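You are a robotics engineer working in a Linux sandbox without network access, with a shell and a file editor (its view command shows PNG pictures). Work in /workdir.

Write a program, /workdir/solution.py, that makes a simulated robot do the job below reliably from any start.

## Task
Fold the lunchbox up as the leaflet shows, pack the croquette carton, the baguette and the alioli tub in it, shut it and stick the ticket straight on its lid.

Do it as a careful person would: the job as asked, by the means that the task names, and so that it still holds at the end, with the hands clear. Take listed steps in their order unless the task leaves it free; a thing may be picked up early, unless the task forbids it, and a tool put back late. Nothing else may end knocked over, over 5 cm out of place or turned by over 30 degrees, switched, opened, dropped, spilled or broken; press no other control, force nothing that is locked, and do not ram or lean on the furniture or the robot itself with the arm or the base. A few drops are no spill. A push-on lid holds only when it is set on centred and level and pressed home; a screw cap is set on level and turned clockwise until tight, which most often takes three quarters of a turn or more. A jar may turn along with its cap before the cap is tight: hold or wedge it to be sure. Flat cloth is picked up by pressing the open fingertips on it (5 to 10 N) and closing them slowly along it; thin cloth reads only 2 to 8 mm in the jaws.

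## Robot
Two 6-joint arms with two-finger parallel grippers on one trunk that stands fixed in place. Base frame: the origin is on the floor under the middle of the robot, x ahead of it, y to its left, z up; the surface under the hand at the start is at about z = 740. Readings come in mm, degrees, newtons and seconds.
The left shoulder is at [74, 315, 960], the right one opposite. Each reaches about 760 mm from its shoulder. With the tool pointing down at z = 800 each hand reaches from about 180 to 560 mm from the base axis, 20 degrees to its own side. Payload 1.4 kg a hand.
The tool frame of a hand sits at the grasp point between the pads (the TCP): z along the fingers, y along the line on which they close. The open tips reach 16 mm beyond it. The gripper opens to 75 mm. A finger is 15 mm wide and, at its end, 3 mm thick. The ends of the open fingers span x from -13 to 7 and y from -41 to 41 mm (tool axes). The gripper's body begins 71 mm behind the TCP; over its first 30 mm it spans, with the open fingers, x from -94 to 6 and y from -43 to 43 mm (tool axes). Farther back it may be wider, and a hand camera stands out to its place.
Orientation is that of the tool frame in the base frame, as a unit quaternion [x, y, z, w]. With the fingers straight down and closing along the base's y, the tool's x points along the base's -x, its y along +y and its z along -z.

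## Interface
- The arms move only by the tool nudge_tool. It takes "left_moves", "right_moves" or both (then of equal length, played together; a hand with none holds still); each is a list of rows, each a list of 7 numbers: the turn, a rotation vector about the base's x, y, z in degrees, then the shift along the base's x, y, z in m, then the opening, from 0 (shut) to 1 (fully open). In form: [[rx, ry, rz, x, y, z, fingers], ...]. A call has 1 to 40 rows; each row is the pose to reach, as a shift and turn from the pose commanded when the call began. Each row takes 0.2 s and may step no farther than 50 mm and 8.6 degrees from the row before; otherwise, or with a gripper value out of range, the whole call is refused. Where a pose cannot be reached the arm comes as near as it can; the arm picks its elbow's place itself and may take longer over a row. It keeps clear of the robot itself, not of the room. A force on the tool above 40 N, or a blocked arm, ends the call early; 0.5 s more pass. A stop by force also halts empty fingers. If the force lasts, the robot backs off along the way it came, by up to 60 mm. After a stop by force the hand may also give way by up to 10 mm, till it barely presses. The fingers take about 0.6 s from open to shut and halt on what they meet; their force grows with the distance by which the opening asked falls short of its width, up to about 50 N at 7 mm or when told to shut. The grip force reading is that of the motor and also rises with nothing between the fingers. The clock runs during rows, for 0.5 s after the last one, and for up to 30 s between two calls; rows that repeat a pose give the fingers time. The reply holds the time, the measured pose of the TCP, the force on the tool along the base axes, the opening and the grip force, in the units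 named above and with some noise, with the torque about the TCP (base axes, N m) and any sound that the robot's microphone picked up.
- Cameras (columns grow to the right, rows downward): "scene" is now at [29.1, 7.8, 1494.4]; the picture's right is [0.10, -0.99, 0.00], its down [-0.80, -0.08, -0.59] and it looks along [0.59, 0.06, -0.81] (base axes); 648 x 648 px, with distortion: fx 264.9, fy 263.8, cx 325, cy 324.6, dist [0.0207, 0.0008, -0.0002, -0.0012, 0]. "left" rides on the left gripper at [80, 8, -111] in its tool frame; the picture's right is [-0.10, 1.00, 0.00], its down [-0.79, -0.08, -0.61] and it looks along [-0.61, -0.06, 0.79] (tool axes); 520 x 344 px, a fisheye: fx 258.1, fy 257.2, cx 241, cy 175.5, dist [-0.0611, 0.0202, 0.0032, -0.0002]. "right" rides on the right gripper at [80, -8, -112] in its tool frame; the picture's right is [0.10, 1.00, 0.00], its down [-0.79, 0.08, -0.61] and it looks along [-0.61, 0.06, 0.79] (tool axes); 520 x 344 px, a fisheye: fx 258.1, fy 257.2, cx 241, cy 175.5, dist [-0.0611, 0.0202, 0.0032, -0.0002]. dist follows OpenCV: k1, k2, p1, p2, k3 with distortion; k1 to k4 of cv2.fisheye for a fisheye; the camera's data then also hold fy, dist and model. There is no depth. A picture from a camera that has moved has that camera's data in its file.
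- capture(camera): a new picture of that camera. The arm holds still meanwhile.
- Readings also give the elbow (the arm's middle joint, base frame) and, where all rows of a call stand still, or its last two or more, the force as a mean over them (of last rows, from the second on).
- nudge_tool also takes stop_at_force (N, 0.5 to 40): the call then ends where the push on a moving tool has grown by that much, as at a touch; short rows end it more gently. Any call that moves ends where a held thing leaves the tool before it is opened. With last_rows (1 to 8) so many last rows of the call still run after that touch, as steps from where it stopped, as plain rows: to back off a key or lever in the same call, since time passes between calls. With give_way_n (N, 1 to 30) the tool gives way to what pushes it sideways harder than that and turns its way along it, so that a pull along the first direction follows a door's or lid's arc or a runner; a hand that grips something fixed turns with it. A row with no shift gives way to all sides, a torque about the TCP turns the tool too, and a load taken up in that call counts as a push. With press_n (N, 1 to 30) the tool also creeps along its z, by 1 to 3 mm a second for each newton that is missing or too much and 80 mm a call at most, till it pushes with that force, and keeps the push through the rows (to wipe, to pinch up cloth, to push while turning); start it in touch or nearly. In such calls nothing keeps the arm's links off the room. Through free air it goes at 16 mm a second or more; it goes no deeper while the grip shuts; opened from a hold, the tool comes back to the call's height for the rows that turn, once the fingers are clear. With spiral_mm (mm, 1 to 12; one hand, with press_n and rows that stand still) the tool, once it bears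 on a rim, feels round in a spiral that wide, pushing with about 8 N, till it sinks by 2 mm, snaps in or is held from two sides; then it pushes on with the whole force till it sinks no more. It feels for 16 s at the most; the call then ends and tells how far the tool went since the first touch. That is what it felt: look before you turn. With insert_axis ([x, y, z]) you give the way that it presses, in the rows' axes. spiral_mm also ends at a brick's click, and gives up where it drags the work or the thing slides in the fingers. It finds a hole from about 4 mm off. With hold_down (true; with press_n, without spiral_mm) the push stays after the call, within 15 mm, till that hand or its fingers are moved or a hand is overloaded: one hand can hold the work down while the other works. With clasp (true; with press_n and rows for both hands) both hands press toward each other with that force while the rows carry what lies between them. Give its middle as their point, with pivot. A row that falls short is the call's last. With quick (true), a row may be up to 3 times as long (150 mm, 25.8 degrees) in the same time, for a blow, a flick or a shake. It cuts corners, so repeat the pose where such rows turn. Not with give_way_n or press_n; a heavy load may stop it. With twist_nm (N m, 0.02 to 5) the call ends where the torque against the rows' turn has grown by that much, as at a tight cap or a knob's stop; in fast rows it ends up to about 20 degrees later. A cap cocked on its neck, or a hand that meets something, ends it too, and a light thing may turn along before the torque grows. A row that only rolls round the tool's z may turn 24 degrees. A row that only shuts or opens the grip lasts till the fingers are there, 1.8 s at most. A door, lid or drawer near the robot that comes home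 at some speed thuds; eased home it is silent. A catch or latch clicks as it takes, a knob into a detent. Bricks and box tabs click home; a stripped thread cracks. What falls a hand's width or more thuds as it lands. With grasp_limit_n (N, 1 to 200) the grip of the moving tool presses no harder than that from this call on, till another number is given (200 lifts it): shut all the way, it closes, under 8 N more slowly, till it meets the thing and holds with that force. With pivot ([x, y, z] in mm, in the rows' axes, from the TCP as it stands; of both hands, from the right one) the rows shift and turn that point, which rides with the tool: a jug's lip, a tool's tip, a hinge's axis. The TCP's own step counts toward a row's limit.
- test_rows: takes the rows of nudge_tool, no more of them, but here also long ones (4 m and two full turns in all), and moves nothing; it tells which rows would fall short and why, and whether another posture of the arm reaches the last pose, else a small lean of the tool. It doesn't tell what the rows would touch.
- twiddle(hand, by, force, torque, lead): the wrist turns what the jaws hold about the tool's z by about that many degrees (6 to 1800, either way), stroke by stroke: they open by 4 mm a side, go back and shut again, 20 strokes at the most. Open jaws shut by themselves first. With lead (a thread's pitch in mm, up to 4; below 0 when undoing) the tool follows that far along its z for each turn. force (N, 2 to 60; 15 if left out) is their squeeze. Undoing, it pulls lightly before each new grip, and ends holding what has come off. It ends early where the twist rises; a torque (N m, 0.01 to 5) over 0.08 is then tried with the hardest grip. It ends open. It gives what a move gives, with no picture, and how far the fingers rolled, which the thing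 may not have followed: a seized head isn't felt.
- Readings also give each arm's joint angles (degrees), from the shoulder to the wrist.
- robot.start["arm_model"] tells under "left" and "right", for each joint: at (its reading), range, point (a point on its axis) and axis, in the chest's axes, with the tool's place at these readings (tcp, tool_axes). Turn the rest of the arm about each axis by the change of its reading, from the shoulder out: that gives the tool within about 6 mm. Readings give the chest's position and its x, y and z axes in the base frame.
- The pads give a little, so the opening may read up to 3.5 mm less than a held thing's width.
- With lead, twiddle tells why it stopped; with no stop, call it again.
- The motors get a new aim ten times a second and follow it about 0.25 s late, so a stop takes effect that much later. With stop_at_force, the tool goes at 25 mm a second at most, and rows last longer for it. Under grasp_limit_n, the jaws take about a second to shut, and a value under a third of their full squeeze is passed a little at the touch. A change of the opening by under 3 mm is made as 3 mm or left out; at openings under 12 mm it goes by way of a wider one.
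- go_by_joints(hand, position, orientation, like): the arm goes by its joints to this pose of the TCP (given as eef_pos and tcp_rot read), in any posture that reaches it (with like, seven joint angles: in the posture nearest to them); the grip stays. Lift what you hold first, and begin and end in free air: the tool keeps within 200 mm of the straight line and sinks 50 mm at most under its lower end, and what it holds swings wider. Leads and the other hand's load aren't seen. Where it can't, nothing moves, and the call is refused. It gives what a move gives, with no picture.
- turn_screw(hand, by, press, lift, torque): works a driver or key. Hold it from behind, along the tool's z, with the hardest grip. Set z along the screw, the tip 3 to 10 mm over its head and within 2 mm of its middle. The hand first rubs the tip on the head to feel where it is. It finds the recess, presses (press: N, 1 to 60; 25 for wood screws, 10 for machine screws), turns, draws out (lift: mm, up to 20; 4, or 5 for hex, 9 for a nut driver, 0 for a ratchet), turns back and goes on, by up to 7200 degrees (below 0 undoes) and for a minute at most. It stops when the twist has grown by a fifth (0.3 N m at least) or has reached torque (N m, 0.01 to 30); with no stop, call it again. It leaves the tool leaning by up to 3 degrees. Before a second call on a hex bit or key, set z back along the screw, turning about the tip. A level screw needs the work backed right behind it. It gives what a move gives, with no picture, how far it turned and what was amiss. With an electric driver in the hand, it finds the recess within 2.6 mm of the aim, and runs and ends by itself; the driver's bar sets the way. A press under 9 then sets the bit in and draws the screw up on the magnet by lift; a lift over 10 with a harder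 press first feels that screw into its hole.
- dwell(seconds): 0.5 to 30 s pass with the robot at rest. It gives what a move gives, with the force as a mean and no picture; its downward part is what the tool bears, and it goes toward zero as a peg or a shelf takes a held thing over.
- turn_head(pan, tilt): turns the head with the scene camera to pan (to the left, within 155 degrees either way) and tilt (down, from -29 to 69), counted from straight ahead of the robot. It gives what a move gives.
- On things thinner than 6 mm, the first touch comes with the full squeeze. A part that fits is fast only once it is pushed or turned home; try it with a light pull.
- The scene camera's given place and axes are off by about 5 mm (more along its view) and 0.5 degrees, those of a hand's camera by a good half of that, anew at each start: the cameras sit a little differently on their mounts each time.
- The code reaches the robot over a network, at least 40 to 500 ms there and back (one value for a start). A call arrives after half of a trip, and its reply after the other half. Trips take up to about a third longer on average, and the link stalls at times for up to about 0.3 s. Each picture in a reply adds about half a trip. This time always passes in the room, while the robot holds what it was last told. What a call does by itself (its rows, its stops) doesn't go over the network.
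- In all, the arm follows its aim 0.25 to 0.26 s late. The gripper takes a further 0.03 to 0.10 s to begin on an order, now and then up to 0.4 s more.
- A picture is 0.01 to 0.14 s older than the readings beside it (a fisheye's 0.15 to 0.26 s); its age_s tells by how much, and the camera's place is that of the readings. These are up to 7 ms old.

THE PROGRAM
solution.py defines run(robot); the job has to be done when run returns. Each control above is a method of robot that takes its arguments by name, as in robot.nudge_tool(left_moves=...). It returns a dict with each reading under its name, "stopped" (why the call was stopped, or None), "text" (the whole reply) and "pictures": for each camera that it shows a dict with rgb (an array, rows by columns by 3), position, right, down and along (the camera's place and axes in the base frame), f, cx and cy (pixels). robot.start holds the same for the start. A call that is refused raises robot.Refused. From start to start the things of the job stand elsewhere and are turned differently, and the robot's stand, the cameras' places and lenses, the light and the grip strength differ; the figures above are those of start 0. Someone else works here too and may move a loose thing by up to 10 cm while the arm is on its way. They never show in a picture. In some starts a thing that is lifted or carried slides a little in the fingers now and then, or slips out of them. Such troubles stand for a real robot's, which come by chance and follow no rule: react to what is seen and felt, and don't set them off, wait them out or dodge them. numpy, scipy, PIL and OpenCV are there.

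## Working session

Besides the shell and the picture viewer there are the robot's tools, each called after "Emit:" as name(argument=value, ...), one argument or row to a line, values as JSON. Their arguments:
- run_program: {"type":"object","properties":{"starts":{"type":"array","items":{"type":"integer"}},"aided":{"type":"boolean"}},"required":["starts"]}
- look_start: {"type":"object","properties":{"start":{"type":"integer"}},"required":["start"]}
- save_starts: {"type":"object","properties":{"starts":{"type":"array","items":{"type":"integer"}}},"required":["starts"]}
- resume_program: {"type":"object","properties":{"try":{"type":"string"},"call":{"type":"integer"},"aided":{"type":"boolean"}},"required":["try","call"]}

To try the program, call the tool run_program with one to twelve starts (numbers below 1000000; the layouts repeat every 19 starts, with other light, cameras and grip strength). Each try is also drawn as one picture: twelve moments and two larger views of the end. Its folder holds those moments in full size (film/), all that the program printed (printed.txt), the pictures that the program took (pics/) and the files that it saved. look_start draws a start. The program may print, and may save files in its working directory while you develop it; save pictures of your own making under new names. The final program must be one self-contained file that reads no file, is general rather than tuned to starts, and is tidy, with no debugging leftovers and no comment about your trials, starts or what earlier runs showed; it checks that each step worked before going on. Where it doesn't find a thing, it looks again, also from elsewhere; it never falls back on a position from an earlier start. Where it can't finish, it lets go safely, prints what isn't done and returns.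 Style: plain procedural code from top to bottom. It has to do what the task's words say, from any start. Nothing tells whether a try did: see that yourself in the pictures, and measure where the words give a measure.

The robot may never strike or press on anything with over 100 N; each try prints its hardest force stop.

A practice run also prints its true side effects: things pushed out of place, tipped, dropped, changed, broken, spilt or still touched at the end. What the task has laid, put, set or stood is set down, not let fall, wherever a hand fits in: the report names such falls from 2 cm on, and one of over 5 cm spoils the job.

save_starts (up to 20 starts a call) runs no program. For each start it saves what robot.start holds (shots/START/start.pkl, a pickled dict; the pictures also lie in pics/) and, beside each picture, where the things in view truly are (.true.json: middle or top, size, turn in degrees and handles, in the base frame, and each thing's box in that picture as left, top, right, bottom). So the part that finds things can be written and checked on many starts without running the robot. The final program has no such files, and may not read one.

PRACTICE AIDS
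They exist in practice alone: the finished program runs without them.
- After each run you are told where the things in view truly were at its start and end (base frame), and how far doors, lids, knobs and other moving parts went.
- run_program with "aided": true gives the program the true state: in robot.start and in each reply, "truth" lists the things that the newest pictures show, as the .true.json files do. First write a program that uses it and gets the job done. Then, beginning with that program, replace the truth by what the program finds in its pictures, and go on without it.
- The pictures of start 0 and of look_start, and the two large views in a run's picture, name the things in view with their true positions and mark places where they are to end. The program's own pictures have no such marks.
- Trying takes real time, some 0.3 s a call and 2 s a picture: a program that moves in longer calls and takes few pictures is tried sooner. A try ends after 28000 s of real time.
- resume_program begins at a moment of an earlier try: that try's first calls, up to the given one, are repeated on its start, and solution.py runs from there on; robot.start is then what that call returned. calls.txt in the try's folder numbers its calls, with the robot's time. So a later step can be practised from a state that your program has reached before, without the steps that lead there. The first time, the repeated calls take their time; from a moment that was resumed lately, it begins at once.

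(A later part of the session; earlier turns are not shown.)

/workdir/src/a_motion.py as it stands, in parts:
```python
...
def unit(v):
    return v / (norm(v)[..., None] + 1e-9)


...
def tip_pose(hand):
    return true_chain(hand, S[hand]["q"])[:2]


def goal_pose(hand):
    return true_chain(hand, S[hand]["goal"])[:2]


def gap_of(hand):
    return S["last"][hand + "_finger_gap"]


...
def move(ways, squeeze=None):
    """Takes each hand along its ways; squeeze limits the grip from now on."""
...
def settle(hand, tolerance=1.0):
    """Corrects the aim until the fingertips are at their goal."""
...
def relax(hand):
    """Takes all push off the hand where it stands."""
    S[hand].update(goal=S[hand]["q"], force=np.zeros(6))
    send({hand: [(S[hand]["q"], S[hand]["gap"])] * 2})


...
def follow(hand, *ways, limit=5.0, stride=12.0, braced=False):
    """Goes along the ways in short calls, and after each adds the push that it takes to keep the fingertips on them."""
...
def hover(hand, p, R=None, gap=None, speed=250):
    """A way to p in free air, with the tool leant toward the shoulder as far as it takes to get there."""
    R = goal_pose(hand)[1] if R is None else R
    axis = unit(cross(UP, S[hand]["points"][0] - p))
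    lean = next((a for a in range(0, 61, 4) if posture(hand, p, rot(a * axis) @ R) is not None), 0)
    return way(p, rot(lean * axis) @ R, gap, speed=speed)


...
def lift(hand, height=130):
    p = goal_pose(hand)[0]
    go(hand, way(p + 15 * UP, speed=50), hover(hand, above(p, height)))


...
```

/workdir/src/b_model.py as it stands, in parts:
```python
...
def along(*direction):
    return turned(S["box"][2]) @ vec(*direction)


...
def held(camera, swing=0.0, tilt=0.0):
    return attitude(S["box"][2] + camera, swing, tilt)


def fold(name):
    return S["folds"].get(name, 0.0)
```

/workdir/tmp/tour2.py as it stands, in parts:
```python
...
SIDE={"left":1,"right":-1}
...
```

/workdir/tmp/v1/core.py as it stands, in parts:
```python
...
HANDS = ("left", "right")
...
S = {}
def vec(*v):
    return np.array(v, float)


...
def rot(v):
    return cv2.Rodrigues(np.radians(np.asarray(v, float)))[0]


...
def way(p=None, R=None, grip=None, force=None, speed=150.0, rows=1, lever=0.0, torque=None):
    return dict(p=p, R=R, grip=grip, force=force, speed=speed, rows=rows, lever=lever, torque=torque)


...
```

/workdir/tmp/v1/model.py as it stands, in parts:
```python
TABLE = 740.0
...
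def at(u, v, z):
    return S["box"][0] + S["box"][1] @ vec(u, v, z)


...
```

```bash
cd /workdir && cat > src/d_tray.py <<'E'


# ---------------------------------------------------------------- folding the tray
# A crease springs back by almost half, so ears are folded right over, and walls are held until the sides lock them.

WALL_SPRING = 0.006


def land(hand, p, R, gap, height=110):
    go(hand, hover(hand, p + height * UP, R, gap), way(p + 12 * UP, R, speed=120))
    settle(hand)
    go(hand, way(p, speed=15))


def anchor(hand, u, v, swing, tilt, press):
    """Holds the lunchbox down with the fingertips."""
    R, place = held(180, swing, tilt), (u, v, 3.7 + 4 * sin(swing))
    go(hand, hover(hand, at(*place) + 100 * UP, R, 10), squeeze=200)
    look()
    go(hand, way(at(*place) + 12 * UP, R, speed=120), way(at(*place), speed=20), way(force=-press * UP, rows=3))
    probe("anchored", hand)


def hold_base(hand):
    if S["anchor"] != hand:
        if S["anchor"]:
            stand_by(OTHER[hand])
        anchor(hand, 20, SIDE[hand] * 55, 10, -SIDE[hand] * 8, 14)
        S["anchor"] = hand


def stand_by(hand, swing=10):
    if S["anchor"] == hand:
        S["anchor"] = None
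    if goal_pose(hand)[0][2] < TABLE + 100:
        lift(hand)
    go(hand, hover(hand, at(-30, SIDE[hand] * 180, 165), held(180, swing)))


def grip_card(hand):
    go(hand, way(gap=0, rows=5), squeeze=200)
    probe("gripped", hand)
    require(0.9 < gap_of(hand) < 7, "the " + hand + " hand missed the card")


def slide_box(x):
    """Slides the lunchbox under a fingertip of each hand until it lies square, so far ahead."""
    goal = vec(x, 0, 0) + S["station"]
    for _ in range(4):
        if np.all(np.abs(S["box"] - goal) < (7, 14, 3)):
            return
        u = np.clip(350 - S["box"][0], -25, 150 if fold("back") < 10 else 25)
        swing = 25 * (fold("back") > 50)

        def over(hand, height, force=(0, 0, 0), **options):
            return dict(hover(hand, at(u, SIDE[hand] * 76, height), held(180, swing), 0), force=vec(*force), **options)

        move({hand: [over(hand, 120)] for hand in HANDS}, 200)
        look()
        move({hand: [over(hand, 14, speed=120), over(hand, 3, speed=15), over(hand, 3, -6 * UP, rows=3)] for hand in HANDS})
        start, pulls = S["box"], {}
        ways = {hand: [] for hand in HANDS}
        for k in (0.25, 0.5, 0.75, 1):
            S["box"] = start + (goal - start) * k
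            for hand in HANDS:
                pulls[hand] = 1.8 * unit(over(hand, 3)["p"] - goal_pose(hand)[0])
                ways[hand].append(over(hand, 3, pulls[hand] - 6 * UP, speed=50))
        for _ in range(3):
            move({hand: w + w[-1:] for hand, w in ways.items()})
            probe("slid", *HANDS)
            for hand in HANDS:
                pulls[hand] = pulls[hand] + np.clip(0.15 * (goal_pose(hand)[0] - tip_pose(hand)[0]), -2, 2) * (1, 1, 0)
                ways[hand] = [over(hand, 3, pulls[hand] - 6 * UP)]
        move({hand: [over(hand, 3, -5 * UP, rows=2), over(hand, 18, speed=50), over(hand, 130)] for hand in HANDS})
        look()
    require(np.all(np.abs(S["box"] - goal) < (12, 25, 5)), "the lunchbox would not slide into place")


def find_edge(hand, w):
    """Lands beside a flat flap and slides the fingertip along the table against its edge."""
    inward = along(0, -SIDE[hand], 0)
    land(hand, w["p"] - 10 * inward, w["R"], 75)
    push = 6 * inward - 1.5 * UP
    go(hand, way(force=-3 * UP, rows=2), way(w["p"], force=push, speed=20), way(force=push, rows=2))
    probe("edge", hand)


def fingertip(hand, u, out, height, push=0.0, press=0.0, gap=75, lean=6, swing=0, finger=1, **options):
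    """A way for the outer (1) or inner (-1) fingertip, so far out on the hand's own side of the box."""
    s = SIDE[hand]
    R, lever = held(180, swing, -s * lean), finger * s * gap / 2
    return way(at(u, s * out, height) - lever * R[:, 1], R, gap, along(0, -s * push, -press), lever=lever, **options)


def fold_back_ear(hand):
    def on_ear(angle, radius, **options):
        S["folds"][hand + " back ear"] = angle
        off = 3.0 * (angle > 80)
        return fingertip(hand, 88, 99.8 + radius * cos(angle) + off * sin(angle), radius * sin(angle) - 2 * off * min(0, cos(angle)), speed=35, **options)

    slide_box(325)
    go(hand, hover(hand, at(0, SIDE[hand] * 190, 150), held(180), 75))
    anchor(OTHER[hand], 85, -SIDE[hand] * 58, 0, SIDE[hand] * 8, 18)
    find_edge(hand, on_ear(0, 54.7))
    go(hand, *[on_ear(angle, 56.7, push=push) for angle, push in ((8, 6), (20, 5.4), (35, 4.8), (50, 3.5), (63, 2), (75, 1))])
    probe("up", hand)
    go(hand, on_ear(100, 42, push=0.5, gap=60, lean=12), on_ear(125, 40, push=0.5, press=0.5, gap=40, lean=20),
       on_ear(150, 40, push=0.5, press=2, gap=30, lean=26), on_ear(175, 40, press=7, gap=25, lean=28))
    probe("flat", hand)
    go(hand, on_ear(140, 40, gap=30, lean=24), way(on_ear(110, 90, gap=40, lean=15)["p"], speed=100))
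    S["folds"][hand + " back ear"] = 92
    lift(OTHER[hand])
    look()


def on_back_ear(hand, angle, press=0.0, moment=0.0, **options):
    """A way for the hand that holds its back ear, with the back wall at that angle."""
    S["folds"]["back"] = angle
    p = at(61.5 + 33 * cos(angle) - 30 * sin(angle), SIDE[hand] * 99.3, 1.5 + 33 * sin(angle) + 30 * cos(angle))
    return way(p, held(180, angle - S[hand]["lag"]), None, -press * UP, along(0, -moment, 0), **options)


def grip_back_ear(hand, lag):
    S[hand]["lag"] = lag
    w = on_back_ear(hand, fold("back"), speed=60)
    go(hand, hover(hand, w["p"] - 90 * w["R"][:, 2], w["R"], 45), way(w["p"] - 40 * w["R"][:, 2], w["R"]))
    settle(hand)
    go(hand, w)
    grip_card(hand)


def spring(angle):
    """The moment with which a wall's crease resists while it is first folded that far."""
    return WALL_SPRING * (angle - max(0.36 * angle, 0.55 * (angle - 8)))


def raise_back_wall(hand, top, press=3.0):
    angles = np.linspace(fold("back"), top, 2 + int(abs(top - fold("back")) / 8))[1:]
    go(hand, *[on_back_ear(hand, angle, press, spring(angle), speed=70) for angle in angles])
    probe("raised", hand)


def leave_back_ear(hand):
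    go(hand, way(gap=30, rows=3), way(goal_pose(hand)[0] + along(-20, 0, 45)), hover(hand, at(-35, SIDE[hand] * 150, 170), held(180, 25)))


def crease_back_wall():
    slide_box(325)
    stand_by("left", 25)
    grip_back_ear("right", 4)
    raise_back_wall("right", 58)
    grip_back_ear("left", 36)
    S["box"] = vec(390, 0, 0) + S["station"]
    move({hand: [on_back_ear(hand, 58, 2, 0.1, speed=70)] for hand in HANDS})
    probe("carried", "left")
    leave_back_ear("right")
    raise_back_wall("left", 90)
    go("left", *[on_back_ear("left", angle, 2, WALL_SPRING * (angle - 40), speed=70) for angle in range(82, 37, -11)])
    leave_back_ear("left")
    look()


def pinch_front_wall(top, swing, height):
    """One left fingertip stands by the crease, the other presses on the wall's edge, and the hand tips over the first."""
    rest = fold("front")
    inset, flat = 7 + 63 * (1 - cos(rest)), rest < 5
    foot = at(inset - 61.5, 84, 3)

    def standing(tilt, width, gap=None, **options):
        turn = swing * max(0, tilt - 10) / (top - 10)
        R = held(90, turn, -tilt)
        return way(foot - width / 2 * R[:, 1] + 4 * sin(turn) * UP, R, gap, -20 * UP, lever=width / 2, **options)

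    start = -1.5 if flat else 0.5
    w = standing(start, 75, rows=4)
    land("left", w["p"], w["R"], 75, height)
    go("left", w)
    go("left", standing(start, 70, 0, rows=6), squeeze=12 if flat else 8)
    probe("pinched", "left")
    require(gap_of("left") > 50, "the fingers missed the front wall's edge")
    width, (p, R) = gap_of("left") + 2, tip_pose("left")
    foot[:2] += 0.7 * (p + width / 2 * R[:, 1] - foot)[:2]
    tilts = [tilt for tilt in (-0.5, 0.5, 1.5, 3, 5, 7.5, *np.arange(11, top, 4.5), top) if flat or tilt >= 5]
    for low, high, squeeze in ((-5, 13, 12 if flat else 8), (13, 25, 8), (25, 90, 6)):
        ways = [standing(tilt, width - inset * (1 - cos(tilt + rest + 8) / cos(rest + 8))) for tilt in tilts if low < tilt <= high]
        if ways:
            go("left", *ways, squeeze=squeeze)
    probe("tipped", "left")


def end_pinch():
    relax("left")
    go("left", way(tip_pose("left")[0] + 3 * UP, gap=75, rows=3), squeeze=200)
    return tip_pose("left")[0]


def on_front_wall(angle, lean, press=0.0, moment=0.0, push=0.0, **options):
    S["folds"]["front"] = angle
    p = at(-61.5 - 42 * cos(angle), -46, 1.5 + 42 * sin(angle))
    return way(p, held(270, 30, lean), None, along(push, 0, -press), along(0, moment, 0), **options)


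def crease_front_wall():
    if not 385 < S["box"][0] - S["station"][0] < 415:
        slide_box(398)
    stand_by("right")
    for count in range(4):
        if fold("front") > 15:
            break
        pinch_front_wall(*((24, 0) if fold("front") < 5 else (38, 10)), 45 if count else 110)
        go("left", way(end_pinch() + along(-3, 0, 27), held(90, 5, 15), speed=80))
        S["folds"]["front"] = 8 if fold("front") < 5 else 22
        look()
    pinch_front_wall(38, 24, 45 if count else 110)
    require(gap_of("left") > 30, "the front wall slipped out of the fingers")
    w = on_front_wall(64, -26)
    p = w["p"] - 36 * w["R"][:, 1]
    go("right", way(p + 90 * UP, w["R"], 75), way(p + 35 * UP))
    settle("right")
    go("right", way(p, speed=60))
    grip_card("right")
    p = end_pinch()
    go("left", way(p + along(-3, 20, 27), held(90, 30, 33), speed=80), way(p + along(0, 80, 87), held(100, 25, 15)))
    stand_by("left")
    S["box"] = vec(368, 0, 0) + S["station"]
    go("right", on_front_wall(75, -15, 2, 0.2, -1, speed=50))
    probe("carried", "right")
    hold_base("left")
    ways = []
    for angle in (90, 105, 120, 132, 139):
        press = spring(angle) / 0.09 + max(0, angle - 100) / 5
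        ways.append(on_front_wall(angle, angle - 90, press, spring(angle) + 0.042 * press * cos(angle), speed=60))
    go("right", *ways)
    probe("stroke", "right")
    go("right", *[on_front_wall(angle, angle - 90, 1, WALL_SPRING * (angle - 79), speed=60) for angle in (120, 100, 79)])
    go("right", way(gap=30, rows=3), way(goal_pose("right")[0] + along(-12, -10, 70), speed=100))
    look()


def fold_front_ear(hand):
    s = SIDE[hand]
    R = held(180 - 80 * s, 10)

    def on_ear(angle, radius, gap, behind=20):
        S["folds"][hand + " front ear"] = max(0, angle)
        p = at(-61.5 + radius * sin(angle) - 8 * cos(angle) - gap / 2, s * (99.8 + radius * cos(angle) + behind), 45)
        return way(p, R, gap, 1.5 * along(cos(angle), -s * sin(angle), 0), speed=45)

    hold_base(OTHER[hand])
    p = on_ear(-25, 30, 0)["p"]
    go(hand, hover(hand, p + 70 * UP, R, 0), way(p + 25 * UP, R))
    settle(hand)
    go(hand, way(p, speed=60), on_ear(10, 30, 0), on_ear(35, 30, 22), on_ear(60, 30, 40),
       on_ear(90, 30, 48, 17), on_ear(120, 30, 48, 12), on_ear(140, 38, 44, 6))
    probe("swept", hand)
    p = at(-60, s * 72, 45)
    go(hand, way(p + along(6, 0, 0), gap=26, rows=2), way(p, gap=0, rows=5), squeeze=25)
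    probe("clamped", hand)
    S["folds"][hand + " front ear"] = 88
    go(hand, way(p + along(8, 0, 0), gap=38, rows=3), way(p + along(10, s * 10, 35), speed=80),
       way(p + along(10, s * 60, 70), held(180 - 50 * s, 10)), squeeze=200)
    look()


def on_side(hand, outer, curl, length, push=0.0, press=0.0, u=0, speed=45, **options):
    """A way for a fingertip so far along the inner wall, which is curled by so much against the outer wall."""
    S["folds"].update({hand + " outer": outer, hand + " top": curl / 2, hand + " inner": curl / 2})
    lengths, angles = vec(63.1, 6.8, length, 1.5), outer + vec(0, curl / 2, curl, curl - 90)
    return fingertip(hand, u, 103.2 + lengths @ cos(angles), 1.5 + lengths @ sin(angles), push, press, speed=speed, **options)


def crease_side(hand):
    def on_wall(*place, **options):
        return on_side(hand, *place, u=-20, swing=8, **options)

    hold_base(OTHER[hand])
    find_edge(hand, on_wall(0, 0, 59.2))
    go(hand, *[on_wall(outer, curl, 61.2, push) for outer, curl, push in ((3, 3, 6), (9, 9, 5.4), (18, 18, 4.5), (28, 28, 3.5), (38, 36, 2.5), (50, 40, 2))])
    probe("up", hand)
    go(hand, on_wall(64, 42, 45, 2), on_wall(76, 42, 42, 2))
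    probe("up", hand)
    go(hand, on_wall(55, 25, 50, speed=100), on_wall(38, 14, 61, speed=100), way(on_wall(38, 14, 61)["p"] + along(0, SIDE[hand] * 10, 50)))
    look()


def hold_walls():
    """Leaves the left hand clamped on both left ears, which keeps the front and back walls upright."""
    def on_front_ear(angle, press=0.0, **options):
        S["folds"]["front"] = angle
        p = at(-61.5, 99.3, 1.5) + along(*rot([0, angle - 90, 0]) @ vec(73.5, 0, 9.5))
        return way(p, held(180, 125 - angle), None, along(0.3 * press, 0, -press), **options)

    stand_by("right", 30)
    stand_by("left", 30)
    look()
    grip_back_ear("right", 36)
    raise_back_wall("right", 89, 6)
    rest = fold("front")
    w = on_front_ear(rest, speed=60)
    go("left", hover("left", w["p"] + along(-25, 0, 85), w["R"], 30), way(w["p"] + along(-15, 0, 45), w["R"]))
    settle("left")
    go("left", w, way(gap=0, rows=6), squeeze=5)
    probe("light", "left")
    for angle, press in ((0.7 * rest + 27, 2), (0.35 * rest + 58.5, 3), (90, 4)):
        go("left", on_front_ear(angle, press, speed=20))
        probe("drag", "left")
    go("left", on_front_ear(90, 4, rows=3), squeeze=200)
    probe("tight", "left")
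    require(0.9 < gap_of("left") < 7, "the left hand missed the ears")
    leave_back_ear("right")
    look()


def astride_side(hand, outer, curl, length, push, press, gap, lean=0, **options):
    return on_side(hand, outer, curl, length, push, press, 14, gap=gap, lean=lean, swing=42, finger=-1, **options)


def roll_side(hand):
    """Stands the outer wall up and rolls the inner wall over the ears."""
    outer, curl = fold(hand + " outer"), fold(hand + " top") + fold(hand + " inner")
    w = astride_side(hand, outer, curl, 26, 0, 0, 0, 18)
    p = w["p"] + along(0, SIDE[hand] * 42, 0)
    go(hand, hover(hand, p + 70 * UP, w["R"], 0), way(p, w["R"], speed=100))
    settle(hand)
    for outer, least, *rest in ((55, 20, 28, 1, 0, 0, 18), (72, 28, 30, 1.5, 0, 0, 14), (88, 40, 32, 2, 1, 20, 8), (90, 65, 33, 1, 2, 45, 3),
                                (90, 90, 34, 0, 3, 60), (90, 115, 35, 0, 4, 54), (90, 140, 36, 0, 4, 38), (90, 150, 44, 0, 3, 36), (90, 158, 52, 0, 3, 32)):
        follow(hand, astride_side(hand, outer, max(curl, least), *rest))
        probe("roll %d" % least, hand)


def latch_side(hand):
    """Squeezes the rolled side flat and presses it down until its tabs click home."""
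    w = dict(astride_side(hand, 90, 180, 50, 0, 1, 10, rows=5), gap=0)
    for _ in range(4):
        go(hand, w, way(force=-UP, rows=4), squeeze=200)
        probe("squeezed", hand)
        if gap_of(hand) < 11:
            break
        go(hand, way(gap=gap_of(hand) + 4, force=-3 * UP, rows=4))
    require(5 < gap_of(hand) < 14, "the " + hand + " side would not close")
    go(hand, way(gap=0, force=-6 * UP, rows=4), squeeze=8)
    for press in (15, 21):
        go(hand, way(force=-press * UP, torque=along(0, -0.04 * press, 0), rows=4))
        probe("pressed", hand)
    relax(hand)
    go(hand, way(gap=30, rows=3), way(w["p"] + along(-25, 0, 75)), squeeze=200)
    look()
    p = at(-12, SIDE[hand] * 99.8, 68)
    go(hand, way(p + 20 * UP, held(180, 22), 0), way(p + 5 * UP))
    settle(hand)
    go(hand, way(p, speed=15), way(force=-12 * UP, rows=2), way(force=-28 * UP, rows=4))
    probe("tip press", hand)
    go(hand, way(rows=3), way(p + along(-15, 0, 40), held(180, 25)))
    look()


def let_go(hand, gap, *shifts):
    relax(hand)
    p = tip_pose(hand)[0]
    go(hand, way(gap=gap, rows=3), *[way(p + along(*shift), speed=100) for shift in shifts], squeeze=200)


def hold_right_side():
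    p = at(-5, -99.8, 30)
    go("right", hover("right", p + along(-10, 0, 70), held(180, 30), 38), way(p, speed=60), way(gap=0, rows=4), way(force=-6 * UP, rows=2), squeeze=30)


def close_right_side():
    hold_walls()
    roll_side("right")
    latch_side("right")


def close_left_side():
    hold_right_side()
    if goal_pose("left")[0][2] < TABLE + 60:
        let_go("left", 30, (-15, 0, 40), (-25, 0, 100))
    stand_by("left", 30)
    look()
    roll_side("left")
    latch_side("left")
    let_go("right", 38, (-10, 0, 80))
    move({hand: [hover(hand, at(-60, SIDE[hand] * 200, 200), held(180, 20))] for hand in HANDS})
    look()
E
python3 - <<'E'
for f in ('a_motion','b_model'): exec(open(f'/workdir/src/{f}.py').read())
S['box']=vec(0,0,0); np.set_printoptions(precision=2,suppress=True)
print(held(90)[:,1], held(270,30,-26)[:,1], held(90,74)[:,1], held(270,56)[:,1], held(270,42,-70)[:,1], held(270,15,-20)[:,1])
E
```

```text
[1. 0. 0.] [-0.9   0.   -0.44] [1. 0. 0.] [-1.  0.  0.] [-0.34  0.   -0.94] [-0.94  0.   -0.34]
```

```bash
cd /workdir && python3 - <<'E'
import re
s=open('src/d_tray.py').read()
s=s.replace('''    w = on_front_wall(64, -26)
    p = w["p"] - 36 * w["R"][:, 1]
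    go("right", way(p + 90 * UP, w["R"], 75), way(p + 35 * UP))
    settle("right")
    go("right", way(p, speed=60))
''','''    w = on_front_wall(63, -26, speed=60)
    go("right", way(w["p"] + 90 * UP, w["R"], 75), way(w["p"] + 35 * UP))
    settle("right")
    go("right", w)
''')
open('src/d_tray.py','w').write(s)
E
python3 tmp/lay2.py
```

```text
(no output)
```

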